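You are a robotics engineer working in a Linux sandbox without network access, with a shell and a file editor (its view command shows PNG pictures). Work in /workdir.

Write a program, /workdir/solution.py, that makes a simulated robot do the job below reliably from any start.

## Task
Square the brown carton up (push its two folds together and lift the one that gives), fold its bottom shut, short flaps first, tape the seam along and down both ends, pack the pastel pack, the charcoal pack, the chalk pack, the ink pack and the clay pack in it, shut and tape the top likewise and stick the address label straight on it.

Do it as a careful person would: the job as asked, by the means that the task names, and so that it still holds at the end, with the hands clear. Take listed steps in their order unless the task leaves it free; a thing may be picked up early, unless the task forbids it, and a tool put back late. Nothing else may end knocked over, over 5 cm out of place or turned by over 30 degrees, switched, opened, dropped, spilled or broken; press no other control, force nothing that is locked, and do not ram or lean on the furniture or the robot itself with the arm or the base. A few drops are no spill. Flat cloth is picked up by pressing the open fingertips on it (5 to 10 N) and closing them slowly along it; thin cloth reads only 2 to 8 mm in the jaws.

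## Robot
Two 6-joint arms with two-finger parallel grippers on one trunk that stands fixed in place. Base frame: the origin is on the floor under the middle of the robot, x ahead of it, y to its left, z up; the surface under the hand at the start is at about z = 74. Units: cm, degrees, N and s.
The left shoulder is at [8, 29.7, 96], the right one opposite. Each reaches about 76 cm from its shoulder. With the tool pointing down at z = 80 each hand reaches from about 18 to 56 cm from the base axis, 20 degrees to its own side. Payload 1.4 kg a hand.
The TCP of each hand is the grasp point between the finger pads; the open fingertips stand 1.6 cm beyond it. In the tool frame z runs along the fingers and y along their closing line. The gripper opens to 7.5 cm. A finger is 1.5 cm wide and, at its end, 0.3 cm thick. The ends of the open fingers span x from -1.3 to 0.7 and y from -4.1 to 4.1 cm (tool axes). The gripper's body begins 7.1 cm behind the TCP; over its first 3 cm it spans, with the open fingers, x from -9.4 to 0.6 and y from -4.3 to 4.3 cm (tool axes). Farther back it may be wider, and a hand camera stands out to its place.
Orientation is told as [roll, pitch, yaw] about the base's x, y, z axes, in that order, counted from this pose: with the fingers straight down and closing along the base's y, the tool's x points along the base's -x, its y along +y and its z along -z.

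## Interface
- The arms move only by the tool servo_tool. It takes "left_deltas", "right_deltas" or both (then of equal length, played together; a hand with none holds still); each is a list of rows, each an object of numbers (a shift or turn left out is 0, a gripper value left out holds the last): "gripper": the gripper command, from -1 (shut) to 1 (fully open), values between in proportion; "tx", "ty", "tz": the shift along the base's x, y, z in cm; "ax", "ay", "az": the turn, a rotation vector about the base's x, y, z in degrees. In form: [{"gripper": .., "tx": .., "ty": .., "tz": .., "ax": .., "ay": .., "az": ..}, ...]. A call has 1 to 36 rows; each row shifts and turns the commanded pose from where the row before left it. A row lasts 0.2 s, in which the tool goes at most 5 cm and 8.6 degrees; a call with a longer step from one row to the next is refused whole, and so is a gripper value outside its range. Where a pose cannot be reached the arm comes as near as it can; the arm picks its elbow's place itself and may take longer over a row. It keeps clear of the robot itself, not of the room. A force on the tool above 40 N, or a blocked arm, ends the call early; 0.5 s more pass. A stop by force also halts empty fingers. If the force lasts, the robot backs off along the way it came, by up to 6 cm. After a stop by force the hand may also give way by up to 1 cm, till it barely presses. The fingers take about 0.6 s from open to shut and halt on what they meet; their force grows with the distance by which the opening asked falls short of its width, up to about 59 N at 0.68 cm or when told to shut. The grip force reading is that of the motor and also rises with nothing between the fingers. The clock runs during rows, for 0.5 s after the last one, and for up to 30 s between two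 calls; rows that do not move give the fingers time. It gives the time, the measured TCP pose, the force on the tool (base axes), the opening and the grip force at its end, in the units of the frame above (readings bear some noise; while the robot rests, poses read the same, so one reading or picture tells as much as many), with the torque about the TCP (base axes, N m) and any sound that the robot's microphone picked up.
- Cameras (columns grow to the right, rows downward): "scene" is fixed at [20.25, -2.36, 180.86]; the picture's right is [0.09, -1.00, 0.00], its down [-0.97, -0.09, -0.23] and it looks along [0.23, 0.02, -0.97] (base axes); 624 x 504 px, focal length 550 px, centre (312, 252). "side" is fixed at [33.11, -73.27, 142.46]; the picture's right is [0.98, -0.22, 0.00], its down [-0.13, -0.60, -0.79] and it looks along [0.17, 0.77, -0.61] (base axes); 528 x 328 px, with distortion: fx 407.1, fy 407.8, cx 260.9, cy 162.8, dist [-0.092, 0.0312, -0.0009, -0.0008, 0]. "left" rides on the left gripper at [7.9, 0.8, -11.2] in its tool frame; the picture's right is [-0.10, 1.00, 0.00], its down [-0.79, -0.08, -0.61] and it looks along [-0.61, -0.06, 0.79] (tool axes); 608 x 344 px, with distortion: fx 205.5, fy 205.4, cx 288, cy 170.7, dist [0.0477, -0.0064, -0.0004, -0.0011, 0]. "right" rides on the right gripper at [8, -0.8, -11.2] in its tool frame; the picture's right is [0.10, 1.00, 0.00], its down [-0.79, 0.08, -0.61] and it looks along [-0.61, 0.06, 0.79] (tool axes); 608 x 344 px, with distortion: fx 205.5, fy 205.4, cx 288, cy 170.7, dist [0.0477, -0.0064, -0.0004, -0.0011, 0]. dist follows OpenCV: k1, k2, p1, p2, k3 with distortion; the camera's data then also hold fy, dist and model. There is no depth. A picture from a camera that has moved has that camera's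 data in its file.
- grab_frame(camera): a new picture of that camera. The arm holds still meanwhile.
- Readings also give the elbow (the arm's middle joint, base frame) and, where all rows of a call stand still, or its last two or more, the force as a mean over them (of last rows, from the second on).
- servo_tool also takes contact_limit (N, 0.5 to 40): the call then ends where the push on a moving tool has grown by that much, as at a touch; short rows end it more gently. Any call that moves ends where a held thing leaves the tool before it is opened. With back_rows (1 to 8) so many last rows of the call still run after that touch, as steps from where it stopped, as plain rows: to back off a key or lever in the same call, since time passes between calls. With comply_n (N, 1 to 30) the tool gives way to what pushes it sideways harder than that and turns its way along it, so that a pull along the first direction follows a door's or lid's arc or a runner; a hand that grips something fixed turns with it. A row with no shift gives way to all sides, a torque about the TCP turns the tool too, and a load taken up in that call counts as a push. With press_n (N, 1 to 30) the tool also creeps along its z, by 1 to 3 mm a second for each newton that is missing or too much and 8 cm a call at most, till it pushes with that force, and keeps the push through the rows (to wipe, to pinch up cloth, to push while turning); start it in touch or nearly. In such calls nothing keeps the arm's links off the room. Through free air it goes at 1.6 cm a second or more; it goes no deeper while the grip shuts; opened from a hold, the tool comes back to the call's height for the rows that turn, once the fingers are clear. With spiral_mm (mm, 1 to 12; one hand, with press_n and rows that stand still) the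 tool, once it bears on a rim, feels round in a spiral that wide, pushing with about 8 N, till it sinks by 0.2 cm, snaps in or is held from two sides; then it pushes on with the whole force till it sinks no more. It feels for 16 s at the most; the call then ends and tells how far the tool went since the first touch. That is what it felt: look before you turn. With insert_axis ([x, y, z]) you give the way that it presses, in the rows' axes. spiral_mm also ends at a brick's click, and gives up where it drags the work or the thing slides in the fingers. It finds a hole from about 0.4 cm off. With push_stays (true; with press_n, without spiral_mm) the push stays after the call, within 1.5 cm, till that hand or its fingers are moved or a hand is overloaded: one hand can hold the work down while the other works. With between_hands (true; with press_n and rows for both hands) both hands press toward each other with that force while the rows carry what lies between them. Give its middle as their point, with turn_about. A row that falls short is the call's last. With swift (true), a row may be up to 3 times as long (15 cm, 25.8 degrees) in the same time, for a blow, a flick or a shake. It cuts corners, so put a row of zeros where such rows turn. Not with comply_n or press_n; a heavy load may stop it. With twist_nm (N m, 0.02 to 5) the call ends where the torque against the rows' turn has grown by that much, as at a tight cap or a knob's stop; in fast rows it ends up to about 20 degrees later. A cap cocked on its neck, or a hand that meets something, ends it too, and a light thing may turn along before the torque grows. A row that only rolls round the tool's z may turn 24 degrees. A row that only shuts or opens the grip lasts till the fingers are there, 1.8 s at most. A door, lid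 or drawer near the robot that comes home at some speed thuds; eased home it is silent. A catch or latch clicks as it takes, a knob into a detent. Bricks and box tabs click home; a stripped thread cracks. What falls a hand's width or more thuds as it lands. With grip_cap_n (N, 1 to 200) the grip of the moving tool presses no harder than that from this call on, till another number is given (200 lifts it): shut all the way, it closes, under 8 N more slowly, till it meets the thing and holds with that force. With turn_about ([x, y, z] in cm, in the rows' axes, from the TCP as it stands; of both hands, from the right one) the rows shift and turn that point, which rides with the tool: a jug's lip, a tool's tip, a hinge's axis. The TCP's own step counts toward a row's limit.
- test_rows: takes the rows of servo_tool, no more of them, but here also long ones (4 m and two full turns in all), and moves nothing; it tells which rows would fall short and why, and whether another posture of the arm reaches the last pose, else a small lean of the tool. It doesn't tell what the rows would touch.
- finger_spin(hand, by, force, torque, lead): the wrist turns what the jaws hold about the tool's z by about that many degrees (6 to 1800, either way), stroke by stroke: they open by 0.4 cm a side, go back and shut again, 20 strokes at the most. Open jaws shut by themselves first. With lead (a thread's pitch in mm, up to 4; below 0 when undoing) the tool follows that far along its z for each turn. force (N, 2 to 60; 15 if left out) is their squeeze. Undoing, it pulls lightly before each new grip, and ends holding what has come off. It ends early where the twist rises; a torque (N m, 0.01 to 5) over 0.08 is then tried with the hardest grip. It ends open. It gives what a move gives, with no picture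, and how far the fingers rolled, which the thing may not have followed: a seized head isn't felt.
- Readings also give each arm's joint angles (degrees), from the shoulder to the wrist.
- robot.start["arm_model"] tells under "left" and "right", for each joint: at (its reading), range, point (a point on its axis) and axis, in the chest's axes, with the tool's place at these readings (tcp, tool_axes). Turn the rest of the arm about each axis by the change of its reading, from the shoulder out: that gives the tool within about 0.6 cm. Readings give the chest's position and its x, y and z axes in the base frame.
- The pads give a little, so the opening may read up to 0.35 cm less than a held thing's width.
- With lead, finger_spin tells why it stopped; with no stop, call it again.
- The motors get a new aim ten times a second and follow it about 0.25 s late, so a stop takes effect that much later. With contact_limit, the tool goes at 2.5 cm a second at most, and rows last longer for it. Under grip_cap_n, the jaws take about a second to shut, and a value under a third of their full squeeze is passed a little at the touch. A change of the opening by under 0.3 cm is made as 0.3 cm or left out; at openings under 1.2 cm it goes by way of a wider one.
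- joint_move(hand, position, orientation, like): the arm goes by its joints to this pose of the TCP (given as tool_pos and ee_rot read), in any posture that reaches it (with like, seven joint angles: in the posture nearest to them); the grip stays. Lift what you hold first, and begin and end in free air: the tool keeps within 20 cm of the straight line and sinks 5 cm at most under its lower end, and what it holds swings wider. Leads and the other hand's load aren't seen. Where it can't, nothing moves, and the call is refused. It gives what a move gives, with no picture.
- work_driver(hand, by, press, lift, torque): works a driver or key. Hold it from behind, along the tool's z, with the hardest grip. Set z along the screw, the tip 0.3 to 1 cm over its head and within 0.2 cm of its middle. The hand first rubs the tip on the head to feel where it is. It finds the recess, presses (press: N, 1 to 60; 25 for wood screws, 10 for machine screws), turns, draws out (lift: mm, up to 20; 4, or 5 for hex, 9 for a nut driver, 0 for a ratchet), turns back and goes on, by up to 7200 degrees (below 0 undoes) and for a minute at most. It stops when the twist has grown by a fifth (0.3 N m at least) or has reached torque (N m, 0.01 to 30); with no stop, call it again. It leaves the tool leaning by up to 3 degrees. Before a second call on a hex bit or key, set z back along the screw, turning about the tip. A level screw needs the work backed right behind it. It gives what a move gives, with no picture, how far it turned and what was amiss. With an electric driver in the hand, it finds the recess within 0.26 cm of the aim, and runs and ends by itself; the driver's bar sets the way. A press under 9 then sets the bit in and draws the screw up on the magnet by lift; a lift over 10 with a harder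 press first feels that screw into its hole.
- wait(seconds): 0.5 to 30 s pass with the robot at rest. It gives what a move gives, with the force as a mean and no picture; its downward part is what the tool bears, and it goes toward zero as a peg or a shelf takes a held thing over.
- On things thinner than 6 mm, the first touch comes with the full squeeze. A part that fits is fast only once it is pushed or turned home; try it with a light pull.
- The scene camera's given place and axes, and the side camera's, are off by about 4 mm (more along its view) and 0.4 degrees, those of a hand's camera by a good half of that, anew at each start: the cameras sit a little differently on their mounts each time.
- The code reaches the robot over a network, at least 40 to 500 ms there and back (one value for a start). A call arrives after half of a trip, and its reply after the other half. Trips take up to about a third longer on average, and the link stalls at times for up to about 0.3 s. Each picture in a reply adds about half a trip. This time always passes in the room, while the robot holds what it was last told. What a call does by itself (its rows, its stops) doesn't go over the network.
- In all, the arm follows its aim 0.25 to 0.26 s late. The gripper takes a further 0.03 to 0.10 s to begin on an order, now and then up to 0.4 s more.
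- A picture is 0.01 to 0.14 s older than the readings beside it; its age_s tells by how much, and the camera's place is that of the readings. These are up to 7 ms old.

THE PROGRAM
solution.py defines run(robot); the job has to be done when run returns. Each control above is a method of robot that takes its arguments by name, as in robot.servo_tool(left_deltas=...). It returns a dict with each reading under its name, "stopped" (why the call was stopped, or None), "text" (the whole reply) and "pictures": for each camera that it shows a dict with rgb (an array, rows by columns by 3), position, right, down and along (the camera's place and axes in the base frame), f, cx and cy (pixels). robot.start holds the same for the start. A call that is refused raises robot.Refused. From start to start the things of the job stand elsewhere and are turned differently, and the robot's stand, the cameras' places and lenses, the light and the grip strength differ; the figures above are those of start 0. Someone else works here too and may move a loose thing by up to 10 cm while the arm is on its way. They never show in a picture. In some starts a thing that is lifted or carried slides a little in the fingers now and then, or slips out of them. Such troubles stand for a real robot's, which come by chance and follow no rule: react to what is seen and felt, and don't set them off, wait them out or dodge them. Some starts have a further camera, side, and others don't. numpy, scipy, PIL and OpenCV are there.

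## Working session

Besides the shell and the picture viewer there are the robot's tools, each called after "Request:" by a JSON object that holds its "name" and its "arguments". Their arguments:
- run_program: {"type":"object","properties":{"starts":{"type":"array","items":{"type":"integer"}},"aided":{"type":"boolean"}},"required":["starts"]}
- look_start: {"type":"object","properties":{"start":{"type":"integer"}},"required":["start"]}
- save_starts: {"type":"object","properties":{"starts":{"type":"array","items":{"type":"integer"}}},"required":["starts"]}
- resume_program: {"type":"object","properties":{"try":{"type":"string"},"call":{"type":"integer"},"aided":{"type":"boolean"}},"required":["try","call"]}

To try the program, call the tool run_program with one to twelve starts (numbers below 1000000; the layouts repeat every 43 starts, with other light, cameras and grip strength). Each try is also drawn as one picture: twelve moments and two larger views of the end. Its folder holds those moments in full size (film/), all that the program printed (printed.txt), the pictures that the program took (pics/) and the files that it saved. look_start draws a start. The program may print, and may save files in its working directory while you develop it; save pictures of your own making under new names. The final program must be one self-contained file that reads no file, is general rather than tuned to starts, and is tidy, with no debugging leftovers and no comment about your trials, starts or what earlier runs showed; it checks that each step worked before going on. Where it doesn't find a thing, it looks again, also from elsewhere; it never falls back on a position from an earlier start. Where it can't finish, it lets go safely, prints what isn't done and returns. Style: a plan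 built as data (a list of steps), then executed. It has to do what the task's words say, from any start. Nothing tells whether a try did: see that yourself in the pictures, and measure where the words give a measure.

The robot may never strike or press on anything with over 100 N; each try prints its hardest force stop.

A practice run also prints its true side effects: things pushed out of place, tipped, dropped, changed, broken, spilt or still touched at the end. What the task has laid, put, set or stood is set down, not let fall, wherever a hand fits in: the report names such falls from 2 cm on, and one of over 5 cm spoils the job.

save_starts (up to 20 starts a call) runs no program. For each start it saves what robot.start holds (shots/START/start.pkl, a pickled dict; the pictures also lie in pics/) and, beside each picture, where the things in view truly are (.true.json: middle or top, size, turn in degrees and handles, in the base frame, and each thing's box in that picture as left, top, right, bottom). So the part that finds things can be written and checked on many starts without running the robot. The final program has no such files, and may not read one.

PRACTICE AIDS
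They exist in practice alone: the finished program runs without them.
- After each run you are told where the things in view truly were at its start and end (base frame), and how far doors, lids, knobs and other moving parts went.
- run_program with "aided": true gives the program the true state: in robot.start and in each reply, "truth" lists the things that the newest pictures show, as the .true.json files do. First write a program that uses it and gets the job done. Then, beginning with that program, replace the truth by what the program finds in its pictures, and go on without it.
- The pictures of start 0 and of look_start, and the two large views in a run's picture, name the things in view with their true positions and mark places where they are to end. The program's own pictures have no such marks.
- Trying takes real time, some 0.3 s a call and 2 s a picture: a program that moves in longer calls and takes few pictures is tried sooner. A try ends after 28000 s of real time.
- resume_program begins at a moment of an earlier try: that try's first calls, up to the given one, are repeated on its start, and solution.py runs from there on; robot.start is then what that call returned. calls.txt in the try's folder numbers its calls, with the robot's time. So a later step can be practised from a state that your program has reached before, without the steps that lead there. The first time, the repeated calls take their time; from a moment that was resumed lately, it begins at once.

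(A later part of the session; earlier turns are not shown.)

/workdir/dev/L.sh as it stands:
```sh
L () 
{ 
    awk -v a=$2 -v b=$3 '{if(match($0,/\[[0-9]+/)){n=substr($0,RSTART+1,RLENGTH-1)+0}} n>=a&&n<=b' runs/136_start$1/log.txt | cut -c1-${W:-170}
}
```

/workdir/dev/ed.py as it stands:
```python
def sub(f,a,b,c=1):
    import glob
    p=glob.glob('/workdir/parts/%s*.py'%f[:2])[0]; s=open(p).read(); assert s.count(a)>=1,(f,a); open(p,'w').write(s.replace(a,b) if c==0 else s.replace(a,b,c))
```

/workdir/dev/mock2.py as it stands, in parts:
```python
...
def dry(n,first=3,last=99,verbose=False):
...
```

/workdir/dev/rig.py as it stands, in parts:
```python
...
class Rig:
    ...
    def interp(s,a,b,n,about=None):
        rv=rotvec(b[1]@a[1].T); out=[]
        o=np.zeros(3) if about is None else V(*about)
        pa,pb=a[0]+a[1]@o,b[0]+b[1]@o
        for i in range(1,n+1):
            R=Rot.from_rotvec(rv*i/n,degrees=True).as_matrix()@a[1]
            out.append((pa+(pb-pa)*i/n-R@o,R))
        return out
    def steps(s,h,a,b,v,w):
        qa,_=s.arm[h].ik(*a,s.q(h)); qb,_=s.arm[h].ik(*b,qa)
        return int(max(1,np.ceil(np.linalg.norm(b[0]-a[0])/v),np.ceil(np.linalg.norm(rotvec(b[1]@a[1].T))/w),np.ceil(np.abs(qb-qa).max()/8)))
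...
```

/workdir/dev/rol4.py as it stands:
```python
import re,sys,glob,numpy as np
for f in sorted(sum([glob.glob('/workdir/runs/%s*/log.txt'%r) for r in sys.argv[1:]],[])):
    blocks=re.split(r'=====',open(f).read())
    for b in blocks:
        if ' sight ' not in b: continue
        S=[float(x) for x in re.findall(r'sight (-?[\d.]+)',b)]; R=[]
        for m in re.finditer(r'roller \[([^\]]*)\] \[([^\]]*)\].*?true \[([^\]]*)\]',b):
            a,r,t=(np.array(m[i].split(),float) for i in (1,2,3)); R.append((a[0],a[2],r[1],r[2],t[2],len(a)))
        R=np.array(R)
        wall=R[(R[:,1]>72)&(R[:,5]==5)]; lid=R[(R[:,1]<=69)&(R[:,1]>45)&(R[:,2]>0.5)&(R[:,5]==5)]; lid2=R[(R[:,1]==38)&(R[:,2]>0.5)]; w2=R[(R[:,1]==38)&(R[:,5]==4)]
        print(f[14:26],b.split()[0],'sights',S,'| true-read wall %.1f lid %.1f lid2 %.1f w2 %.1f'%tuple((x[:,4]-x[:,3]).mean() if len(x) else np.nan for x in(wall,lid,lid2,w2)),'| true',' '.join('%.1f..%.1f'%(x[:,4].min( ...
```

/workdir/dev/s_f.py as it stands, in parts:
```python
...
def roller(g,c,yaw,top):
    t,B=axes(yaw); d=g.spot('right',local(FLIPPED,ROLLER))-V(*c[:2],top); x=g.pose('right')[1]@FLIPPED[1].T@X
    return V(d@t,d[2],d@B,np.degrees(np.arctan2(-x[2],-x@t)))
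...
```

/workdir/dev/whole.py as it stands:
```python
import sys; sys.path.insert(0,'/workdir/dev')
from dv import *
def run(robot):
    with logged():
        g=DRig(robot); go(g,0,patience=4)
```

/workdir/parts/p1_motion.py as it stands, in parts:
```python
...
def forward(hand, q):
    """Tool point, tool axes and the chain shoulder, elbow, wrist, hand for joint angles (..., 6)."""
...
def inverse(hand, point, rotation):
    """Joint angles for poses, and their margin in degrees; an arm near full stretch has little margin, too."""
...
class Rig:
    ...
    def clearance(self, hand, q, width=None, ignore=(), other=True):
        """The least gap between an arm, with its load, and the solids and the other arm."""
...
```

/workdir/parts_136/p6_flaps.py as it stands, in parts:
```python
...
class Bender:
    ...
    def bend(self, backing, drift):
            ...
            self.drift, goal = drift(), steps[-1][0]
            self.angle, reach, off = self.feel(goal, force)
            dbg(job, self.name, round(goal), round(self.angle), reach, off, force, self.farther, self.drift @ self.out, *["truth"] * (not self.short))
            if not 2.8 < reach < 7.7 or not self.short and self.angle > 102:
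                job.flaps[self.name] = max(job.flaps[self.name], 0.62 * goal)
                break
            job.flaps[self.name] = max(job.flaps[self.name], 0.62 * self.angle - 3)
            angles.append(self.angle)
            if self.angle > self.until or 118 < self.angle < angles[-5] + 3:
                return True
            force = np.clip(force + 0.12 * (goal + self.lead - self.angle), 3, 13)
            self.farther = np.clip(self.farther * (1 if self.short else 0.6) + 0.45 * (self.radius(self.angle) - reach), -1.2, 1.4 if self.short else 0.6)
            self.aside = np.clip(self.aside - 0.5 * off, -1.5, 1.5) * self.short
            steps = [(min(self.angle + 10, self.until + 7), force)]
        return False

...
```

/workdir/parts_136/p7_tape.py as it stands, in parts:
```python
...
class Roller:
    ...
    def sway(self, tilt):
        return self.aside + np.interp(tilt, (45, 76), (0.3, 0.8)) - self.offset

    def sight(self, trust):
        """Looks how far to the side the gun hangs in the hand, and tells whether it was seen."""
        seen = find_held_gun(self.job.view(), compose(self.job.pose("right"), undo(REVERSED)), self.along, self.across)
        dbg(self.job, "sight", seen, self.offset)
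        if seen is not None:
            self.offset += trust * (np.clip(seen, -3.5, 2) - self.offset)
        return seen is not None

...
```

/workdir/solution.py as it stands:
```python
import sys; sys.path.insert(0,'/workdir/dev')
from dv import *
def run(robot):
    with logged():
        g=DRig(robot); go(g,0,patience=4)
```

```bash
cd /workdir; cat parts/p7_tape.py; python3 dev/rol4.py 136
```

```text
# ---------------------------------------------------------------- the tape gun; a grasp is the hand's pose in the gun's axes

PLAIN = (vec(1.5, 0, -0.8), DOWN)
REVERSED = (vec(5, 0, -0.8), turn(Y, -25) @ np.diag([1.0, -1.0, -1.0]))
LEG_CONTRAST, SEAM_CONTRAST = 0.17, 0.07
GUN_BALLS = np.array([(*ROLL, 5.5), (23.3, -3, 1.3, 1.8), (23.3, -3, -1.3, 1.8), (19.5, 0, 0, 2.7)] + [(x, 0, 0, 1.5) for x in (-5, -2, 1, 4)])


def gun_grip(place, grasp, up=0):
    return compose((at_height(place, GUN_Z + up), turn(Z, place[2])), grasp)


def in_hand(grasp, points):
    return (points - grasp[0]) @ grasp[1]


def carrying(pose, grasp, weight=4.5, force=0 * Z):
    """The aim that makes up for the gun's weight and pushes its roller with a force."""
    loads = ((GUN_WEIGHT_AT, weight * Z), (ROLLER, force))
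    q = sum(inverse("right", *pushing("right", pose, in_hand(grasp, spot), load))[0] for spot, load in loads) - inverse("right", *pose)[0]
    return forward("right", np.clip(q, JOINT_LOW + 1, JOINT_HIGH - 1))[:2]


def gun_room(job, place, grasp):
    return job.room("right", [gun_grip(place, grasp, up) for up in (0, 8)], 6, ("table", "gun"))


def take_gun(job, grasp):
    for _ in range(3):
        known = job.places["gun"]
        job.travel("right", gun_grip(known, grasp, 6), width=6, hold=2)
        if not job.seek(job.view("right"), "gun"):
            job.seek(job.view(), "gun")
        if norm((job.places["gun"] - known)[:2]) < 2.5:
            break
    over, pose = (gun_grip(job.places["gun"], grasp, up) for up in (4, 0))
    if margin("right", over, pose) < 0:
        over, pose = (gun_grip((*job.places["gun"][:2], known[2]), grasp, up) for up in (4, 0))
    job.line("right", over, hold=1)
    job.settle("right", over[0], 0.3, 1)
    job.shift("right", -4 * Z, speed=1.5, hold=1)
    job.settle("right", pose[0], 0.25)
    job.grip("right", 0, grip_cap_n=200)
    dbg(job, "gun taken", job.width("right"), "truth")
    if not 1.7 < job.width("right") < 2.7:
        raise Failed("the fingers missed the gun's handle")
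    job.forget("gun")
    job.places.setdefault("gun home", job.places["gun"])
    job.grasp = grasp
    job.hold("right", "gun", np.c_[in_hand(grasp, GUN_BALLS[:, :3]), GUN_BALLS[:, 3]])
    job.line("right", *[carrying(shifted(pose, up * Z), grasp) for up in (2.5, 7)], speed=1.5)
    dbg(job, "lifted", "gun")


def put_gun(job, place):
    job.travel("right", carrying(gun_grip(place, job.grasp, 7), job.grasp))
    job.line("right", carrying(gun_grip(place, job.grasp, 2.5), job.grasp), speed=1.5)
    job.line("right", gun_grip(place, job.grasp, 0.2), speed=0.6, hold=1)
    job.grip("right", 6)
    job.hold("right", None)
    job.note("gun", place)
    job.line("right", gun_grip(place, job.grasp, 7))


def choose_gun_place(job):
    """A place beside the work where the gun lies turned so far that the hand can take it either way round."""
    def cost(place):
        centres = on(place, GUN_BALLS[:, :3], GUN_Z)
        gap = min((block_distance(job.solids[name], centres) - GUN_BALLS[:, 3]).min() for name in ("cloth", "feeder"))
        gap = min(gap, (norm(centres[:, :2] - job.work) - GUN_BALLS[:, 3]).min() - 16, centres[0, 0] - job.front - 4, place[0] - job.front,
                  *[(block_distance(solid, centres) - GUN_BALLS[:, 3]).min() - 2.5 for solid in in_the_way])
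        return 0.1 * norm((place - job.places["gun"]) * (1, 1, 0.3)) + 3 * max(0, 3 - gap)

    def strain(place):
        rooms = [gun_room(job, place, grasp) for grasp in (PLAIN, REVERSED)]
        return sum(0.5 * max(0, 14 - joints) + 3 * max(0, 1.5 - gap) for joints, gap in rooms)

    flat = choose_flat_place(job, "gun")
    in_the_way = (job.solids["carton"], standing(flat, (37.5, 25, 1.2)), standing(flat, (41, 14, 6)), block(lying_spot(job) - 6 * Y, (12.5, 12, 16)))
    return cheapest([vec(x, y, yaw) for x in range(20, 54, 2) for y in range(-52, -24, 2) for yaw in range(25, 95, 7)], cost, strain)


def fetch_gun(job, grasp):
    """Takes the gun. Where it lies wrongly for this grasp, it is first laid at its rest with the other one."""
    place, spare = job.find("gun"), PLAIN if grasp is REVERSED else REVERSED
    if gun_room(job, place, grasp)[0] < 0 < gun_room(job, place, spare)[0]:
        take_gun(job, spare)
        put_gun(job, job.places["gun rest"])
    take_gun(job, grasp)


def turn_gun(job):
    """Lays the gun so that the hand can take it the way that taping needs."""
    job.places["gun rest"] = choose_gun_place(job)
    fetch_gun(job, PLAIN)
    put_gun(job, job.places["gun rest"])


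def return_gun(job):
    home = job.places["gun home"]
    fetch_gun(job, PLAIN)
    put_gun(job, home)
    job.park("right")
    error = job.find("gun") - home
    if norm(error[:2]) > 3 or abs(wrap(error[2])) > 15:
        raise Failed("the gun is not back at its place")


def seam_pose(job, up, s=7.8):
    along = axes(job.places["carton"])[0]
    return placing(FACE, at_height(job.places["carton"], job.crease + LID + up) + s * along, frame(-sin(40) * along - cos(40) * Z, along))


def hold_seam(job):
    """Presses both long flaps flat with the open fingers of the left hand."""
    for _ in range(3):
        job.travel("left", seam_pose(job, 8), width=OPEN, hold=1)
        if not job.moved("carton"):
            break
    if astray(job.places["carton"][:3], vec(*job.work, TAPING_YAW)) > 2.2:
        raise Failed("the carton has been moved")
    job.line("left", seam_pose(job, 4.5), hold=1)
    job.settle("left", seam_pose(job, 4.5)[0])
    correction, force = 0 * Z, 10 if job.flaps["near"] == 90 else 17
    for up, share, width in ((3, 0.3, OPEN), (2, 0.55, OPEN), (1, 0.77, OPEN), (0.3, 1, OPEN), (0, 1, 6.2), (0, 1, 5)):
        job.line("left", pushing("left", shifted(seam_pose(job, up), correction), FACE, -share * force * Z), width=width, speed=1)
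        error = job.pose("left")[0] - seam_pose(job, up)[0]
        correction -= 0.6 * error * (1, 1, 0)
        dbg(job, "seam", error @ np.array([*axes(job.places["carton"]), Z]).T, "truth")
        if norm(error[:2]) > 3 or up + error[2] < -1.5:
            raise Failed("the fingers slid off the long flaps")
    gap = on(job.places["carton"], [(s, b, LID) for s in (-3.4, 0) for b in (-4.5, 4.5)], job.crease)
    inside, count = job.view().share([gap], "mat", "green", "blue", "red")
    dbg(job, "lid", 100 * inside, count)
    if error[2] > 1.5 or count > 200 and inside > 0.15:
        raise Failed("a long flap stayed open", back=2)


def find_held_gun(view, gun, along, across):
    """How far across the roller is seen from where a pose of the gun puts it."""
    def placed(values, points):
        return gun[0] + gun[1] @ ROLL + values[0] * along + values[1] * across + (points - ROLL) @ (turn(along, values[2]) @ gun[1]).T

    face = 2.5 * np.sign((view.origin - gun[0]) @ gun[1][:, 2])
    hub, roll, roller = disc(ROLL, 3.6, face, face), disc(ROLL, 5.3, -2.4, 2.4), disc(ROLLER, 1.2, face, face)
    layers = [(lambda values: [placed(values, hub)], view.weights(-1, red=1)),
              (lambda values: [placed(values, roll)], view.weights(red=0.5, orange=1, yellow=1, mat=-1)),
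              (lambda values: [placed(values, roller)], view.weights(-1, dark=1, grey=0.5, orange=0))]
    best = view.fit(layers, [(s, b, 0) for s in (-2, 0, 2) for b in (-2, 0, 2)], (1, 1, 3), lambda values: 2 * values[2] ** 2)
    share, count = view.share([placed(best, roll)], "red", "orange", "yellow")
    dbg(view, best, share, count)
    return (placed(best, ROLLER) - placed(0 * best, ROLLER)) @ across if share > 0.4 and count > 250 else None


class Roller:
    """Guides the gun's roller in the plane of the seam: s along it from the carton's middle, up from the lid.

    The gun's weight makes it sway towards the robot, the more the steeper it stands.
    """

    def __init__(self, job):
        self.job, self.lag, self.aside, self.offset = job, 0, 0, -0.7
        self.origin = at_height(job.places["carton"], job.crease + LID)
        self.along, self.across = axes(job.places["carton"])

    def sway(self, tilt):
        return self.aside + np.interp(tilt, (45, 76), (0.3, 0.8)) - self.offset

    def sight(self, trust):
        """Looks how far to the side the gun hangs in the hand, and tells whether it was seen."""
        seen = find_held_gun(self.job.view(), compose(self.job.pose("right"), undo(REVERSED)), self.along, self.across)
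        dbg(self.job, "sight", seen, self.offset)
        if seen is not None:
            self.offset += trust * (np.clip(seen, -3.5, 2) - self.offset)
        return seen is not None

    def aim(self, s, up, tilt, ahead=0, lift=0):
        point = self.origin + s * self.along + up * Z + (self.sway(tilt) + 0.6 * self.lag) * self.across
        gun = placing(ROLLER, point, frame(-self.across, -cos(tilt) * self.along - sin(tilt) * Z))
        return carrying(compose(gun, REVERSED), REVERSED, 2.5, ahead * self.along + lift * Z)

    def go(self, *steps, speed=0.8):
        """Goes through steps of (s, up, the gun's tilt, force ahead, force up), and tells where the roller is."""
        self.job.line("right", *[self.aim(*step) for step in steps], speed=speed, spin=4)
        at = self.job.spot("right", in_hand(REVERSED, ROLLER)) - self.origin
        dbg(self.job, "roller", vec(*steps[-1]), vec(at @ self.along, at[2], at @ self.across), self.lag, None, "roller")
        if abs(at @ self.along - steps[-1][0]) < 2:
            self.lag = np.clip(self.sway(steps[-1][2]) + 0.6 * self.lag - at @ self.across, -4, 4)
        return at @ self.along, at[2]


def tape_up_first_end(job, roller):
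    """Rolls up the far end wall and over its edge. Where no tape is heard to run, it starts again a little to one side."""
    job.travel("right", roller.aim(-17, 6, 45), hold=2)
    if not roller.sight(1) and not roller.sight(1):
        raise Failed("the gun is not seen in the hand")
    roller.go((-16.5, 3, 60), (-16, -2.5, 76), speed=2)
    low = -8.7 - roller.go((-15.7, -2.5, 76))[1]
    job.sounds = ""
    for roller.aside, last in ((0, False), (1.3, False), (-1.3, False), (0, True)):
        roller.go((-15.7, -2.5, 76), (-15.5, low, 76))
        wall, up = roller.go((-12.6, low, 76, 3), (-12.6, low, 76, 7))
        for height in np.arange(up + 2, 5, 1.2):
            s, up = roller.go((wall, height, np.interp(up, (-4, 0), (76, 71)), 6 if up < -1.5 else 4.5, 3))
            if s > wall + 1 or not last and up > -1.8 and "rip" not in job.sounds:
                break
        if s > wall + 1:
            break
    roller.go((wall + 2, 1.7, 69), (wall + 2, 1.2, 69, 0, -5))
    for s in np.linspace(wall + 2, -4.6, 4)[1:]:
        if roller.go((s, 1.2, 69, 0.5, -5))[0] < s - 3:
            raise Failed("the roller did not get over the first edge")


def anchor_pose(job, up, aside=4.2):
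    return placing(TIP, on(job.places["carton"], (-3, -aside, 0.4 + up), job.crease + LID), leaning(268, 62, 0))


def tape_down_second_end(job, roller):
    job.line("left", seam_pose(job, 0.5, 9.3), seam_pose(job, 3, 11), seam_pose(job, 4, 15), speed=1.5)
    job.shift("left", vec(3, 14, 0))
    for s in (-1, 2.5, 6):
        roller.go((s, 1.2, 60 - 2 * s, 0.5, -5))
        roller.sight(0.4)
    job.travel("left", anchor_pose(job, 3), width=3, hold=1)
    job.settle("left", anchor_pose(job, 3)[0], 0.3, 1)
    job.line("left", anchor_pose(job, 0), pushing("left", anchor_pose(job, 0), TIP, -18 * Z), speed=0.9)
    edge, level = roller.go((7, 1.2, 38, 0, -5))
    for goal in np.arange(7.8, 17, 0.8):
        s, up = roller.go((goal, 1.2, 38, 0, -5))
        if up < level - 1:
            break
        edge = s
    for up in (-0.7, 0, 0.7):
        if roller.go((edge + 1.6, level + up, 38))[1] > level - 2.8:
            break
    for up, force in ((-2.1, 4), (-2.1, 9), (-3.5, 10), (-5.2, 10), (-6.8, 10)):
        if roller.go((edge + 0.9, level + up, 38, -force))[1] > level - 0.8:
            raise Failed("the roller slipped back over the edge")
    roller.go((edge + 0.9, -5.5, 55, -7))
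    roller.go((edge + 2.5, -5, 57))
    dbg(job, "cut", "truth")
    job.line("left", anchor_pose(job, 0), anchor_pose(job, 3, 7.5), speed=2)
    dbg(job, "anchor off", "truth")
    job.travel("left", ASIDE)
    dbg(job, "aside", "truth")
    roller.go((edge + 3, 4, 50), (edge - 3, 8, 45), speed=2)
    dbg(job, "gun off", "truth")


def tape(job):
    steer(job, TAPING_YAW + 2)
    fetch_gun(job, REVERSED)
    job.find("carton")
    hold_seam(job)
    flaps, job.flaps = job.flaps, dict.fromkeys(FLAPS, 90)
    job.note("carton", job.places["carton"])
    job.moved("carton")
    roller = Roller(job)
    try:
        tape_up_first_end(job, roller)
    except Failed:
        job.flaps = flaps
        raise
    tape_down_second_end(job, roller)
    put_gun(job, job.places["gun rest"])
    job.find("carton")


def contrast(view, centre, along, across):
    """How much more orange, and how much glossier, a spot is than the card on both sides of it; nothing is known of a hidden spot."""
    tones = []
    for aside in (0, -5, 5):
        seen = view.outline([centre + aside * across + np.array([(0.6 * a * along + b * across) for a in (-1, 1) for b in (-1, 1)])]) > 0
        seen &= view.colours != HIDDEN
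        tones.append(np.log(np.median(view.rgb[seen], 0) + 4) if seen.sum() > 5 else np.full(3, np.nan))
    red, _, blue = tones[0] - (tones[1] + tones[2]) / 2
    return red - blue, red


def tape_leg(job, hand):
    """The contrasts down a hand's end of the carton, seen with that hand's camera."""
    place = job.places["carton"]
    along, across = axes(place)
    job.travel(hand, Clamp(job, job.crease + 2, 56, 0, 0).pose(hand, place, 4), width=0, hold=1)
    view, edge = job.view(hand), at_height(place, job.crease + LID) + SIDE[hand] * HALF_LONG * along
    dbg(job, hand, vec(*[100 * max(contrast(view, edge - down * Z, Z, across)) for down in range(1, 10)]).round())
    return vec(*[contrast(view, edge - down * Z, Z, across) for down in (1.5, 2.6, 3.7)])


def check_tape(job, yaw):
    """Turns the carton to the hands, and looks down both its ends and along the seam."""
    steer(job, yaw)
    bare = {f"{hand} end": tape_leg(job, hand).max(1) < LEG_CONTRAST for hand in SIDE}
    view, (along, across), top = job.view(), axes(job.places["carton"]), at_height(job.places["carton"], job.crease + LID)
    bare["seam"] = np.max([contrast(view, top + s * along, along, across) for s in range(-9, 10, 2)], 1) < SEAM_CONTRAST
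    dbg(job, "tape", 100 * np.max([contrast(view, top + s * along, along, across) for s in range(-9, 10, 2)], 1))
    if bare["seam"].sum() > 6:
        job.flaps.update(near=53, far=53)
    for name, spots in bare.items():
        if spots.any():
            raise Failed(f"the tape does not cover the {name}", back=1)
136_start3/l 12 sights [-0.0, 0.3, -0.9, -0.1] | true-read wall -0.5 lid -0.1 lid2 -0.1 w2 0.6 | true 0.4..0.8 0.1..1.0 -0.2..0.3 0.3..0.8
136_start30/ 12 sights [-0.3, -0.3, -0.3, -0.1] | true-read wall 0.0 lid 0.3 lid2 0.3 w2 0.6 | true 0.8..1.8 0.7..1.6 0.2..0.6 -0.5..1.2
136_start30/ 24 sights [-0.9, -0.9, -1.0, -0.7] | true-read wall -0.4 lid -0.3 lid2 -0.5 w2 -0.2 | true 1.2..1.8 0.5..1.5 -0.0..0.5 0.9..1.2
136_start37/ 12 sights [-1.6, -1.9, -1.7, -1.7] | true-read wall -1.4 lid -1.3 lid2 -1.5 w2 -1.3 | true 1.3..1.6 0.2..1.6 0.0..0.4 -0.2..0.8
136_start43/ 12 sights [-1.5, -1.9, -1.9, -1.5] | true-read wall -1.7 lid -1.5 lid2 -1.4 w2 -0.9 | true 0.6..1.7 0.3..1.1 -0.1..0.4 -1.1..1.0
136_start43/ 24 sights [-1.7, -1.9, -2.1, -1.8] | true-read wall -2.0 lid -1.8 lid2 -1.7 w2 -1.3 | true 0.6..1.2 0.2..1.0 -0.2..0.5 0.3..0.6
136_start48/ 12 sights [-0.0, 0.0, 0.0, 0.1] | true-read wall 0.1 lid 0.5 lid2 0.4 w2 0.7 | true 0.5..1.5 0.7..1.5 -0.1..0.5 -0.4..1.1
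136_start48/ 24 sights [-0.3, -0.3, -0.6, -0.1] | true-read wall 0.3 lid 0.4 lid2 0.2 w2 0.3 | true 1.5..2.1 0.8..1.7 0.1..0.7 0.8..1.1
136_start52/ 12 sights [-0.1, -0.0, 0.2, 0.1] | true-read wall -1.0 lid -0.2 lid2 0.3 w2 1.0 | true -0.4..0.7 0.5..1.0 0.1..0.8 0.3..0.7
136_start55/ 12 sights [-0.9, -0.7, -0.7, -0.9] | true-read wall -1.5 lid -0.8 lid2 -0.6 w2 0.2 | true -0.2..0.7 0.4..1.0 -0.2..0.2 0.5..1.1
136_start55/ 24 sights [-0.4, -0.9, -0.6, -0.2] | true-read wall 0.1 lid 0.2 lid2 -0.0 w2 0.5 | true 1.5..2.0 1.0..1.8 0.4..0.6 1.0..1.2
136_start57/ 12 sights [-3.6, -2.2, -1.7, -1.2] | true-read wall -2.7 lid -2.2 lid2 -2.0 w2 -1.4 | true -0.1..3.3 -1.0..0.9 -1.8..-1.2 -2.7..-0.6
136_start57/ 24 sights [-3.1, -2.1, -2.5, -2.5] | true-read wall -2.0 lid -1.9 lid2 -2.0 w2 -1.5 | true 2.3..2.5 0.7..2.1 0.1..0.8 0.9..1.2
136_start57/ 24 sights [-2.8, -2.0, -1.6, -1.1] | true-read wall -1.6 lid -1.4 lid2 -1.8 w2 -1.3 | true 1.0..4.1 -0.6..1.0 -1.7..-0.8 -0.9..-0.6
136_start60/ 12 sights [-1.3, -1.3, -1.3, -1.2] | true-read wall -1.2 lid -1.1 lid2 -0.9 w2 -0.1 | true 1.2..1.6 0.0..1.3 0.1..0.9 -1.4..1.2
136_start7/l 12 sights [-0.3, -0.2, 0.1, -0.0] | true-read wall 0.6 lid 0.7 lid2 1.0 w2 1.3 | true 0.4..3.9 -0.2..0.7 -0.5..0.3 -1.5..-0.1
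136_start78/ 12 sights [-0.9, -0.8, -1.3, -1.4] | true-read wall -3.1 lid -2.3 lid2 -1.7 w2 -1.1 | true -1.2..-1.1 -1.6..-0.6 -1.0..-0.4 -1.9..0.1
136_start78/ 24 sights [-0.4, -0.1, -0.9, -1.0] | true-read wall -1.0 lid -0.8 lid2 -0.9 w2 -0.3 | true 0.3..0.6 -0.4..0.7 -0.5..-0.3 0.2..0.6
```

```bash
cd /workdir; sed -n 95,127p runs/136_start79/log.txt | cut -c1-150; grep -h -B3 "bent" runs/136_start{30,43,48}/log.txt | grep -E "far|near" | cut -c1-130 | head -40
```

```text
===== 10 fold the bottom's far long flap
[182 t362] seek carton [ 41.1  -0.6 106.9  91.3] err [0.2 0.2 1.9] shear 92 lb98 rb92
[185 t370] seek carton [ 41.1  -0.5 105.4  93.1] err [0.2 0.2 0.4] shear 92 lb98 rb92
[191 t380] seek carton [ 41.8   1.1 148.5  92. ] err [ 0.3  0.2 -0.5] shear 92 lb98 rb92
[191 t380] steer 50.0 False 10 [ 40.5   0.  153. ] [ 40.5   0.  153. ] [ 41.8   1.1 148.5] 
[193 t384] seek carton [ 42.    1.  148.3  91.1] err [ 0.2  0.2 -0.7] shear 92 lb98 rb92
[195 t390] seek carton [ 42.    1.  148.9  91.8] err [ 0.1  0.3 -0.1] shear 92 lb98 rb92
[203 t405] far 23 16 5.9 -0.2 8.3 0.0 -0.5 | c [41.7  0.8 87. ] yaw 152 shear 90 fb22 lb98 rb92
[205 t407] far 26 26 5.9 0.0 9.5 -0.2 -0.6 | c [41.6  0.8 87. ] yaw 152 shear 91 fb37 lb98 rb92
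[207 t409] far 36 44 5.7 0.5 9.8 -0.2 -0.5 | c [41.5  1.  86.6] yaw 152 shear 92 fb61 lb98 rb92
[209 t411] far 54 79 6.5 1.7 9.3 -0.4 -0.3 | c [41.6  1.2 86.6] yaw 153 shear 92 fb86 lb98 rb92
[211 t413] far 89 83 4.4 0.5 6.7 -1.0 -0.2 | c [41.7  1.2 86.6] yaw 153 shear 92 fb90 lb98 rb92
[213 t415] far 93 83 4.2 0.1 7.7 -0.5 -0.2 | c [41.7  1.2 86.6] yaw 153 shear 92 fb90 lb98 rb92
[215 t417] far 93 84 4.2 0.1 9.3 -0.1 -0.3 | c [41.7  1.2 86.6] yaw 153 shear 92 fb90 lb98 rb92
[217 t419] far 94 85 4.4 0.0 10.8 0.2 -0.3 | c [41.7  1.2 86.6] yaw 153 shear 92 fb90 lb98 rb92
[219 t420] far 94 86 4.3 0.0 12.1 0.3 -0.3 | c [41.7  1.2 86.6] yaw 153 shear 92 fb90 lb98 rb92
[221 t422] far 94 87 4.3 0.0 13.0 0.3 -0.3 | c [41.7  1.2 86.6] yaw 153 shear 92 fb90 lb98 rb92
[223 t424] far 94 87 4.3 0.0 13.0 0.4 -0.3 | c [41.7  1.2 86.6] yaw 153 shear 92 fb90 lb98 rb92
[225 t425] far 94 87 4.4 -0.0 13.0 0.4 -0.3 | c [41.7  1.2 86.6] yaw 153 shear 92 fb90 lb98 rb92
[227 t427] far 94 86 4.4 -0.0 13.0 0.4 -0.3 | c [41.7  1.2 86.6] yaw 153 shear 92 fb90 lb98 rb92
[229 t429] far 94 86 4.4 -0.0 13.0 0.4 -0.3 | c [41.7  1.2 86.6] yaw 153 shear 92 fb90 lb98 rb92
[231 t430] far 94 86 4.4 -0.0 13.0 0.3 -0.3 | c [41.7  1.2 86.6] yaw 153 shear 92 fb90 lb98 rb92
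[233 t432] far 94 86 4.4 -0.0 13.0 0.4 -0.3 | c [41.7  1.2 86.6] yaw 153 shear 92 fb90 lb98 rb92
[235 t434] far 94 86 4.4 -0.0 13.0 0.4 -0.3 | c [41.7  1.2 86.6] yaw 153 shear 92 fb90 lb98 rb92
[237 t435] far 94 86 4.4 -0.0 13.0 0.4 -0.3 | c [41.7  1.2 86.6] yaw 153 shear 92 fb90 lb98 rb92
[239 t437] far 94 86 4.4 -0.0 13.0 0.4 -0.3 | c [41.7  1.2 86.6] yaw 153 shear 92 fb90 lb98 rb92
[241 t439] far 94 86 4.4 -0.0 13.0 0.4 -0.3 | c [41.7  1.2 86.6] yaw 153 shear 92 fb90 lb98 rb92
[243 t440] far 94 86 4.4 -0.0 13.0 0.4 -0.2 | c [41.7  1.2 86.6] yaw 153 shear 92 fb90 lb98 rb92
[245 t442] far 94 86 4.4 -0.0 13.0 0.3 -0.2 | c [41.7  1.2 86.6] yaw 153 shear 92 fb90 lb98 rb92
[247 t444] far 94 86 4.4 -0.0 13.0 0.3 -0.2 | c [41.7  1.2 86.6] yaw 153 shear 92 fb90 lb98 rb92
[249 t445] far 94 86 4.4 -0.0 13.0 0.3 -0.2 | c [41.7  1.2 86.6] yaw 153 shear 92 fb90 lb98 rb92
TROUBLE [251] Failed fold_long:199 > finish:146
Could not fold the bottom's far long flap: the fingers slid off the far flap
[222 t395] far 42 46 4.9 0.6 9.2 0.0 -0.4 | c [40.4  0.4 86.8] yaw 153 shear 89 bt4 fb50 lb96 rb99
[224 t397] far 56 64 4.6 0.8 9.1 0.1 -0.4 | c [40.3  0.4 86.6] yaw 153 shear 90 bt6 fb68 lb96 rb99
[226 t398] far 74 90 5.5 1.2 8.4 0.2 -0.4 | c [40.4  0.5 86.6] yaw 153 shear 90 fb91 lb96 rb99
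[251 t429] near 67 69 4.8 -0.3 10.9 0.4 0.1 | c [40.3  0.2 86.6] yaw 154 shear 90 bb69 fb53 lb96 rb99
[253 t430] near 79 87 4.8 -0.3 11.0 0.4 0.1 | c [40.3  0.2 86.6] yaw 154 shear 90 bb86 fb53 lb96 rb99
[255 t432] near 94 94 4.7 -0.1 10.4 0.4 -0.2 | c [40.4  0.4 86.6] yaw 154 shear 90 bb91 fb53 lb97 rb99
[708 t1060] far 48 53 5.1 0.6 8.4 0.2 -0.1 | c [39.9 -0.8 79.2] yaw 156 shear 90 bb90 bt55 fb90 lt90 rt94
[710 t1061] far 63 69 5.1 0.6 8.2 0.1 -0.1 | c [39.9 -0.8 79.2] yaw 156 shear 90 bb90 bt72 fb90 lt90 rt94
[712 t1063] far 79 89 5.1 1.1 7.8 -0.1 -0.2 | c [39.9 -0.8 79.2] yaw 156 shear 90 bb90 bt90 fb90 lt90 rt94
[737 t1093] near 61 63 5.0 -0.3 11.6 0.2 -0.2 | c [39.9 -1.  79.2] yaw 157 shear 90 bb90 bt54 fb90 ft64 lt90 rt94
[739 t1094] near 73 77 5.0 -0.3 11.7 0.2 -0.3 | c [39.9 -1.  79.2] yaw 157 shear 90 bb90 bt54 fb90 ft77 lt90 rt94
[741 t1095] near 87 94 4.9 -0.1 11.5 0.3 -0.4 | c [39.9 -1.  79.2] yaw 157 shear 90 bb90 bt54 fb90 ft90 lt90 rt94
[206 t365] far 45 50 5.4 0.4 8.8 -0.2 -0.3 | c [41.1  0.8 86.6] yaw 151 shear 91 fb52 lb99 rb96
[208 t367] far 60 67 5.3 0.4 8.5 -0.3 -0.3 | c [41.1  0.8 86.6] yaw 151 shear 91 fb69 lb99 rb96
[210 t368] far 77 88 4.7 0.9 8.1 -0.4 -0.4 | c [41.1  0.8 86.6] yaw 151 shear 91 fb90 lb99 rb96
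[235 t399] near 66 69 4.9 -0.5 10.9 0.4 0.0 | c [41.2  0.6 86.6] yaw 154 shear 89 bb70 fb53 lb99 rb96
[237 t400] near 79 86 4.9 -0.5 11.0 0.3 0.0 | c [41.   0.4 86.6] yaw 154 shear 89 bb85 fb53 lb99 rb96
[239 t402] near 94 94 4.7 -0.4 10.5 0.3 -0.3 | c [41.2  0.6 86.6] yaw 154 shear 89 bb91 fb53 lb99 rb96
[679 t1023] far 60 66 5.3 0.2 8.5 -0.1 -0.2 | c [40.9 -0.8 79.2] yaw 155 shear 89 bb90 bt68 fb90 lt92 rt93
[681 t1025] far 76 83 4.7 0.5 8.2 -0.3 -0.2 | c [40.9 -0.8 79.2] yaw 155 shear 89 bb90 bt86 fb90 lt92 rt93
[683 t1026] far 93 89 4.2 -0.2 7.7 -0.2 -0.3 | c [40.9 -0.8 79.2] yaw 155 shear 89 bb90 bt90 fb90 lt92 rt93
[706 t1056] near 56 61 4.8 -0.6 10.5 0.5 -0.3 | c [40.9 -0.8 79.2] yaw 155 shear 89 bb90 bt53 fb90 ft62 lt92 rt93
[708 t1057] near 71 78 4.8 -0.6 10.4 0.5 -0.3 | c [40.9 -0.8 79.2] yaw 155 shear 89 bb90 bt53 fb90 ft78 lt92 rt93
[710 t1059] near 88 93 4.7 -0.6 9.9 0.5 -0.5 | c [40.9 -0.8 79.2] yaw 155 shear 89 bb90 bt53 fb90 ft90 lt92 rt93
[199 t325] far 47 53 5.3 0.3 8.6 -0.3 -0.2 | c [40.7  1.  86.6] yaw 152 shear 92 bt4 fb55 lb97 rb94
[201 t326] far 63 69 5.1 0.4 8.2 -0.3 -0.2 | c [40.7  1.  86.6] yaw 152 shear 92 bt4 fb71 lb97 rb94
[203 t327] far 79 89 4.7 0.9 7.8 -0.3 -0.2 | c [40.7  1.  86.6] yaw 152 shear 92 bt4 fb90 lb97 rb94
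[228 t356] near 64 65 5.1 -0.2 11.2 0.1 0.2 | c [40.8  0.8 86.6] yaw 157 shear 88 bb65 fb53 lb97 rb94
[230 t357] near 75 80 5.1 -0.2 11.5 0.1 0.3 | c [40.8  0.7 86.6] yaw 157 shear 89 bb79 fb53 lb97 rb94
[232 t359] near 90 94 4.8 -0.1 11.2 0.1 0.1 | c [40.6  0.5 86.6] yaw 157 shear 89 bb90 fb53 lb97 rb94
[671 t922] far 59 65 4.9 0.9 8.7 0.3 -0.1 | c [40.  -0.4 79.2] yaw 157 shear 88 bb90 bt67 fb90 lt98 rt98
[673 t923] far 75 82 4.8 0.9 8.3 0.1 -0.1 | c [40.  -0.4 79.2] yaw 157 shear 88 bb90 bt84 fb90 lt98 rt98
[675 t924] far 92 89 4.5 0.4 7.8 0.0 -0.1 | c [40.  -0.4 79.2] yaw 157 shear 88 bb90 bt91 fb90 lt98 rt98
[702 t953] near 70 71 5.2 -0.7 12.0 0.1 -0.2 | c [40.  -0.4 79.2] yaw 157 shear 88 bb90 bt53 fb90 ft70 lt98 rt98
[704 t954] near 81 85 5.1 -0.6 12.2 0.0 -0.3 | c [40.  -0.4 79.2] yaw 157 shear 88 bb90 bt53 fb90 ft83 lt98 rt98
[706 t955] near 94 95 4.7 -0.5 12.1 0.1 -0.5 | c [40.  -0.6 79.2] yaw 157 shear 88 bb90 bt53 fb90 ft91 lt98 rt98
```

```bash
cd /workdir; cat > dev/e.py <<'EOF'
from ed import sub
sub('p6','or 118 < self.angle < angles[-5] + 3:','or (118 if self.short else 72) < self.angle < angles[-5] + 3:')
sub('p7','''    """Guides the gun's roller in the plane of the seam: s along it from the carton's middle, up from the lid.

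    The gun's weight makes it sway towards the robot, the more the steeper it stands.
    """

    def __init__(self, job):
        self.job, self.lag, self.aside, self.offset = job, 0, 0, -0.7''','''    """Guides the gun's roller in the plane of the seam: s along it from the carton's middle, up from the lid.

    The gun's weight makes it hang towards the robot: by the lag, which the joints read, and by an offset, which they do not.
    """

    def __init__(self, job):
        self.job, self.lag, self.offset = job, 0, -0.7''')
sub('p7','''    def sway(self, tilt):
        return self.aside + np.interp(tilt, (45, 76), (0.3, 0.8)) - self.offset

''','')
sub('p7','(self.sway(tilt) + 0.6 * self.lag) * self.across','(0.6 * self.lag - self.offset) * self.across')
sub('p7','np.clip(self.sway(steps[-1][2]) + 0.6 * self.lag - at @ self.across, -4, 4)','np.clip(0.6 * self.lag - self.offset - at @ self.across, -4, 4)')
sub('p7','if not roller.sight(1) and not roller.sight(1):','if not roller.sight(0.8) and not roller.sight(0.8):')
sub('p7','''    for roller.aside, last in ((0, False), (1.3, False), (-1.3, False), (0, True)):''','''    for roller.offset, last in zip(roller.offset + vec(0, -1.3, 1.3, 0), (False, False, False, True)):''')
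EOF
cd dev; python3 e.py; cd ..; . dev/L.sh; W=220 L 55 905 945; grep -n "^92[3-8] " runs/136_start55/calls.txt | cut -c1-300; sed -n 1,3p runs/136_start55/calls.txt | cut -c1-200
```

```text
[905 t1302] seek carton [ 42.9   0.3 112.9  91.7] err [-0.   0.2  1.9] shear 87 bt90 ft90 lb90 lt93 rb90 rt92
[911 t1310] seek carton [42.3  0.  79.9 91.8] err [-0.1  0.3  0.9] shear 87 bt90 ft90 lb90 lt93 rb90 rt92
[911 t1310] steer 42 False 10 [42.5  0.  80. ] [42.5  0.  80. ] [42.3  0.  79.9] 
[913 t1313] seek carton [42.3 -0.  80.3 92.5] err [-0.1  0.2  1.3] shear 87 bt90 ft90 lb90 lt93 rb90 rt92
[915 t1316] left [47. 45. 43. 45. 44. 44. 43. 44. 50.] 
[917 t1319] right [43. 41. 40. 39. 38. 46. 50. 52. 51.] 
[918 t1319] tape [61.6 58.4 57.  57.3 61.8 60.9 61.3 61.8 62.5 63.5] 
CHECKPOINT 25 call 918 t 1319.2
===== 26 take the label
[919 t1319] seek carton [42.3 -0.  79.9 92.3] err [-0.1  0.2  0.9] shear 87 bt90 ft90 lb90 lt93 rb90 rt92
[920 t1319] seek label [ 77.4 -22.7   6.4] err [0.2 0.4 0.4]
[922 t1325] seek label [ 77.4 -22.7   6.3] err [0.2 0.4 0.3]
   !! [927] stopped in row 2 (right hand): the force on the tool passed its limit at 43 N (the readings are from after the
[927]  l t1331.3 p[45.1 17.  86.1] e[ 0.1  0.2 -0.7] r[1. 0. 0.] m15 F[ 1.1  0.9 -0.4] w0.0
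[927]  r t1331.3 p[ 72.3 -23.4  83.1] e[ 0.5 -0.2  2.2] r[ 1. -3.  1.] m20 F[1.6 0.3 0.2] w0.02
[930 t1335] label taken 0 0.0 | s -17.7 b 28.9 z [83.5, 90.5] yaw -72 tilt 41
CHECKPOINT 26 call 930 t 1335.7
===== 27 lay the label on
[931 t1335] seek carton [42.3 -0.  79.9 92.3] err [-0.1  0.3  0.9] shear 87 bb90 bt90 ft90 rb90 rt92
[934 t1341] seek carton [42.3  0.  80.  91.8] err [-0.1  0.3  1. ] shear 87 bt90 ft90 lt93 rb90 rt92
[940 t1347] label down [39.7  0.2 78.7] [39.6  0.5 79.9] | s -0.1 b -2.6 z [84.5, 86.6] yaw -1 tilt 1
CHECKPOINT 27 call 947 t 1360.9
===== 28 press the label down
923:923 1326.7 s servo_tool
924:924 1327.7 s servo_tool
925:925 1329.2 s servo_tool
926:926 1330.2 s servo_tool
927:927 1331.3 s servo_tool
928:928 1332.4 s wait
1 3.1 s servo_tool
2 6.7 s servo_tool
3 6.8 s grab_frame
```

```bash
cd /workdir; export OMP_NUM_THREADS=1; cat dev/mock2.py | head -70; cd dev; python3 mock2.py 3 7 2>&1 | tail -30
```

```text
"""kinematic dry run of the whole plan on the saved layouts: least joint margin, gap to solids and to the other arm per step"""
import dv, inspect
from mock import *
L=pickle.load(open('/workdir/dev/layouts.pkl','rb'))
dv.pushing=lambda h,pose,spot,f: pose
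dv.contrast=lambda *a: (float('turn_over' not in [f.function for f in inspect.stack()[1:6]]),)*2
dv.find_held_gun=lambda *a: -0.7; dv.find_pack=lambda *a: None; dv.inside=lambda *a: True; dv.find_label=lambda v,z,near: None if z==LABEL_Z else near[:3].copy()
class FV:
    focal=0
    def share(s,*a): return 1,100
class MJob(dv.Job):
    def view(s,camera='scene'): return FV()
    def seek(s,view,name):
        p=s.places[name]
        if name in('tube','carton') and len(p)==3: p=np.r_[p,90]
        s.note(name,p); return True
    def seek_near(s,name): return 0
    def spot(s,h,spot):
        p=dv.Job.spot(s,h,spot); f=inspect.stack()[1].function
        if f=='feel': return p+0.3*Z*np.sign(s.crease+6-p[2])*0
        if f=='set_creases': p=p+(1.5*Z if p[2]<TABLE+10 else -1.2*Z)
        if f=='tip' and p[2]>83: p=p-2*Y
        if f=='go' and (p-V(*s.work,0))@axes(s.places['carton'])[0]>10.5 and p[2]>s.crease: p=p-3*Z
        if f=='go' and (p-V(*s.work,0))@axes(s.places['carton'])[0]<-12 and p[2]>s.crease+1: p=p+2*axes(s.places['carton'])[0]
        return p
    def grip(s,h,width,**k):
        f=inspect.stack()[1]; s.robot.held[h]=0
        if width==0: s.robot.held[h]={'stand_up':.3,'hold_flap':.3,'take_gun':2.2,'take_label':0}.get(f.function) if f.function!='seize' else PACKS[f.frame.f_locals['name']][1][1]
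        dv.Job.grip(s,h,width,**k)
    def play(s,paths,widths=None,hold=0,**k):
        fn=[f.function for f in inspect.stack()[1:7] if f.function not in('line','follow','shift','settle','grip','go','carry_ends','press','squeeze')]; fn=fn[0] if fn[0]!='travel' else fn[1]+'>'
        n=max(len(p) for p in paths.values()); Q={}
        for h in SIDE:
            P=paths.get(h,[s.aim[h]]); P=P+P[-1:]*(n-len(P)); Q[h]=inverse(h,np.array([p[0] for p in P]),np.array([p[1] for p in P]))
        W={h:(widths or {}).get(h,s.width(h)) for h in SIDE}
        B={h:arm_balls(h,Q[h][0],hand_balls(W[h])) for h in SIDE}
        s.rec('arm',fn,(norm(B['left'][0][:,:,None]-B['right'][0][:,None])-B['left'][1][:,None]-B['right'][1]).min())
        for h in paths:
            s.rec('m'+h[0],fn,Q[h][1].min())
            for name,so in s.solids.items():
                if name in('table','carton') or name.startswith('gun') and fn in('take_gun','put_gun') or name in PACKS and fn in('seize','drag') or name=='feeder' and fn=='take_label': continue
                c,r=arm_balls(h,Q[h][0],np.vstack([hand_balls(W[h]),s.load[h]])); s.rec(name,fn,(block_distance(so,c)-r).min())
        try: return dv.Job.play(s,paths,widths,hold,**k)
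        except dv.Failed:
            for h in paths: s.robot.P[h]=s.aim[h]=paths[h][-1]
            s.reading=s.robot.reply()
    def rec(s,k,fn,v):
        if v<{'arm':1.0 if fn in('nothing',) else 3.5,'ml':1,'mr':1}.get(k,0): key=fn+':'+k.rstrip(' 0126'); s.bad[key]=min(s.bad.get(key,9),round(float(v),1))
def dry(n,first=3,last=99,verbose=False):
    m=Mock(n); g=MJob(m); g.bad={}; g.front,so,P=L[n]; g.solids.update(so); g.forget('things')
    for k,p in P.items(): g.note(k,p.copy())
    g.work=dv.choose_work_place(g); g.park(*SIDE); out='%d f%.0f W%s'%(n,g.front,g.work.astype(int))
    for i,(words,step,*args) in list(enumerate(dv.PLAN))[first:last+1]:
        g.bad={}; t=m.t
        try: step(g,*args)
        except dv.Failed as e: g.bad['FAIL']=str(e)[:50]; g.load=dict.fromkeys(SIDE,NO_LOAD)
        if step is dv.pack: g.forget(args[0])
        if verbose: print(i,words,round(m.t-t),g.bad)
        if g.bad: out+=' |%d '%i+' '.join('%s %s'%kv for kv in g.bad.items())
    print(out,'t%d'%m.t,flush=True); return g
if __name__=='__main__':
    a=sys.argv[1:]; last=int(os.environ.get('LAST',99))
    for n in map(int,a): dry(n,last=last,verbose=len(a)==1)
Traceback (most recent call last):
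  File "/workdir/dev/mock2.py", line 63, in <module>
    for n in map(int,a): dry(n,last=last,verbose=len(a)==1)
                         ~~~^^^^^^^^^^^^^^^^^^^^^^^^^^^^^^^
  File "/workdir/dev/mock2.py", line 55, in dry
    try: step(g,*args)
         ~~~~^^^^^^^^^
  File "/workdir/parts/p8_packs.py", line 248, in pack
    stow(job, name, seize(job, name))
    ~~~~^^^^^^^^^^^^^^^^^^^^^^^^^^^^^
  File "/workdir/parts/p8_packs.py", line 225, in stow
    sight_carton(job)
    ~~~~~~~~~~~~^^^^^
  File "/workdir/parts/p8_packs.py", line 188, in sight_carton
    seen = find_brown(job.view("left"), lambda values: carton_shape(values, UPRIGHT, job.flaps), place, 0.3)
  File "/workdir/parts/p3_things.py", line 93, in find_brown
    weights = view.weights(brown=1, orange=0.5, mat=-1)
              ^^^^^^^^^^^^
AttributeError: 'FV' object has no attribute 'weights'
```

```bash
cd /workdir; export OMP_NUM_THREADS=1; cd dev; sed -i 's/^dv.find_held_gun=lambda \*a: -0.7;/dv.find_held_gun=lambda *a: -0.7; dv.find_brown=lambda v,s,p,k: p+0.1;/' mock2.py; python3 mock2.py 3 7 12 2>&1 | tail -30; cd ..; cp dev/whole.py solution.py; cat > dev/S.sh <<'EOF'
# usage: dev/S.sh RUN : troubles of a batch
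for d in /workdir/runs/$1_start*; do echo "--- $(basename $d)"; grep -E "^=====|TROUBLE|Could|STRAY|!!|UNDONE|Error" $d/log.txt | awk '/^=====/{h=$2;next}{print "s" h,$0}' | cut -c1-${W:-170}; done
EOF
cat > dev/L.sh <<'EOF'
L () 
{ 
    awk -v a=$2 -v b=$3 '{if(match($0,/\[[0-9]+/)){n=substr($0,RSTART+1,RLENGTH-1)+0}} n>=a&&n<=b' /workdir/runs/$1/log.txt | cut -c1-${W:-170}
}
EOF
```

```text
3 f18 W[40  0] |22 bend>:ml -56.7 t1105
7 f23 W[40  0] t1103
12 f34 W[43  0] |9 hold_flap>:mr 0.1 |10 leave_flap:mr 0.1 take>:mr 0.7 leave:mr -0.6 fold_long>:mr 0.7 t1109
```

```bash
cd /workdir/dev; export OMP_NUM_THREADS=1; cat > t1.py <<'EOF'
import mock2, dv
from dv import *
old=dv.Job.route
def route(s,h,goal,width):
    w=old(s,h,goal,width); q=np.array([np.interp(np.linspace(0,3,31),range(4),j) for j in w.T]).T
    m=inverse(h,*forward(h,q)[:2])[1]
    if m.min()<-2: print(h,w,m.round(),s.clearance(h,q,width).round(1))
    return w
dv.Job.route=route
mock2.dry(3,last=23)
EOF
python3 t1.py
```

```text
left [[ 43.95  -6.77 156.64 -20.46  85.55  -6.61]
 [ 15.38 -27.12  59.   -47.16 100.79   5.96]
 [ 17.17  -9.96  59.   -71.07 128.81  14.49]
 [ 29.02   9.56 125.18  -7.77  94.62  -2.78]] [ 18.  28.  38.  48.  48.  40.  32.  25.  19.  14. -56. -55. -54. -53.   9.   9.   9.   9.   9.   9.   9.  12.  15.  19.  23.  28.  33.  38.  44.  49.  50.] [0.2 1.1 4.6 4.5 4.4 4.2 4.1 3.9 3.7 3.6 3.8 3.7 3.6 3.4 4.  4.1 4.2 4.3 4.4 4.5 4.6 4.7 4.7 4.8 4.8 4.8 4.8 4.8 4.7 3.2 1.1]
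3 f18 W[40  0] |22 bend>:ml -56.7 t814
```

```bash
cd /workdir/dev; export OMP_NUM_THREADS=1; cat > e.py <<'EOF'
from ed import sub
sub('p1','''            lack = np.maximum(wanted''','''            ways[:, 1:3, 2] = np.maximum(ways[:, 1:3, 2], 75 - ways[:, 1:3, 1])
            lack = np.maximum(wanted''')
EOF
python3 e.py; python3 t1.py
```

```text
3 f18 W[40  0] t811
```

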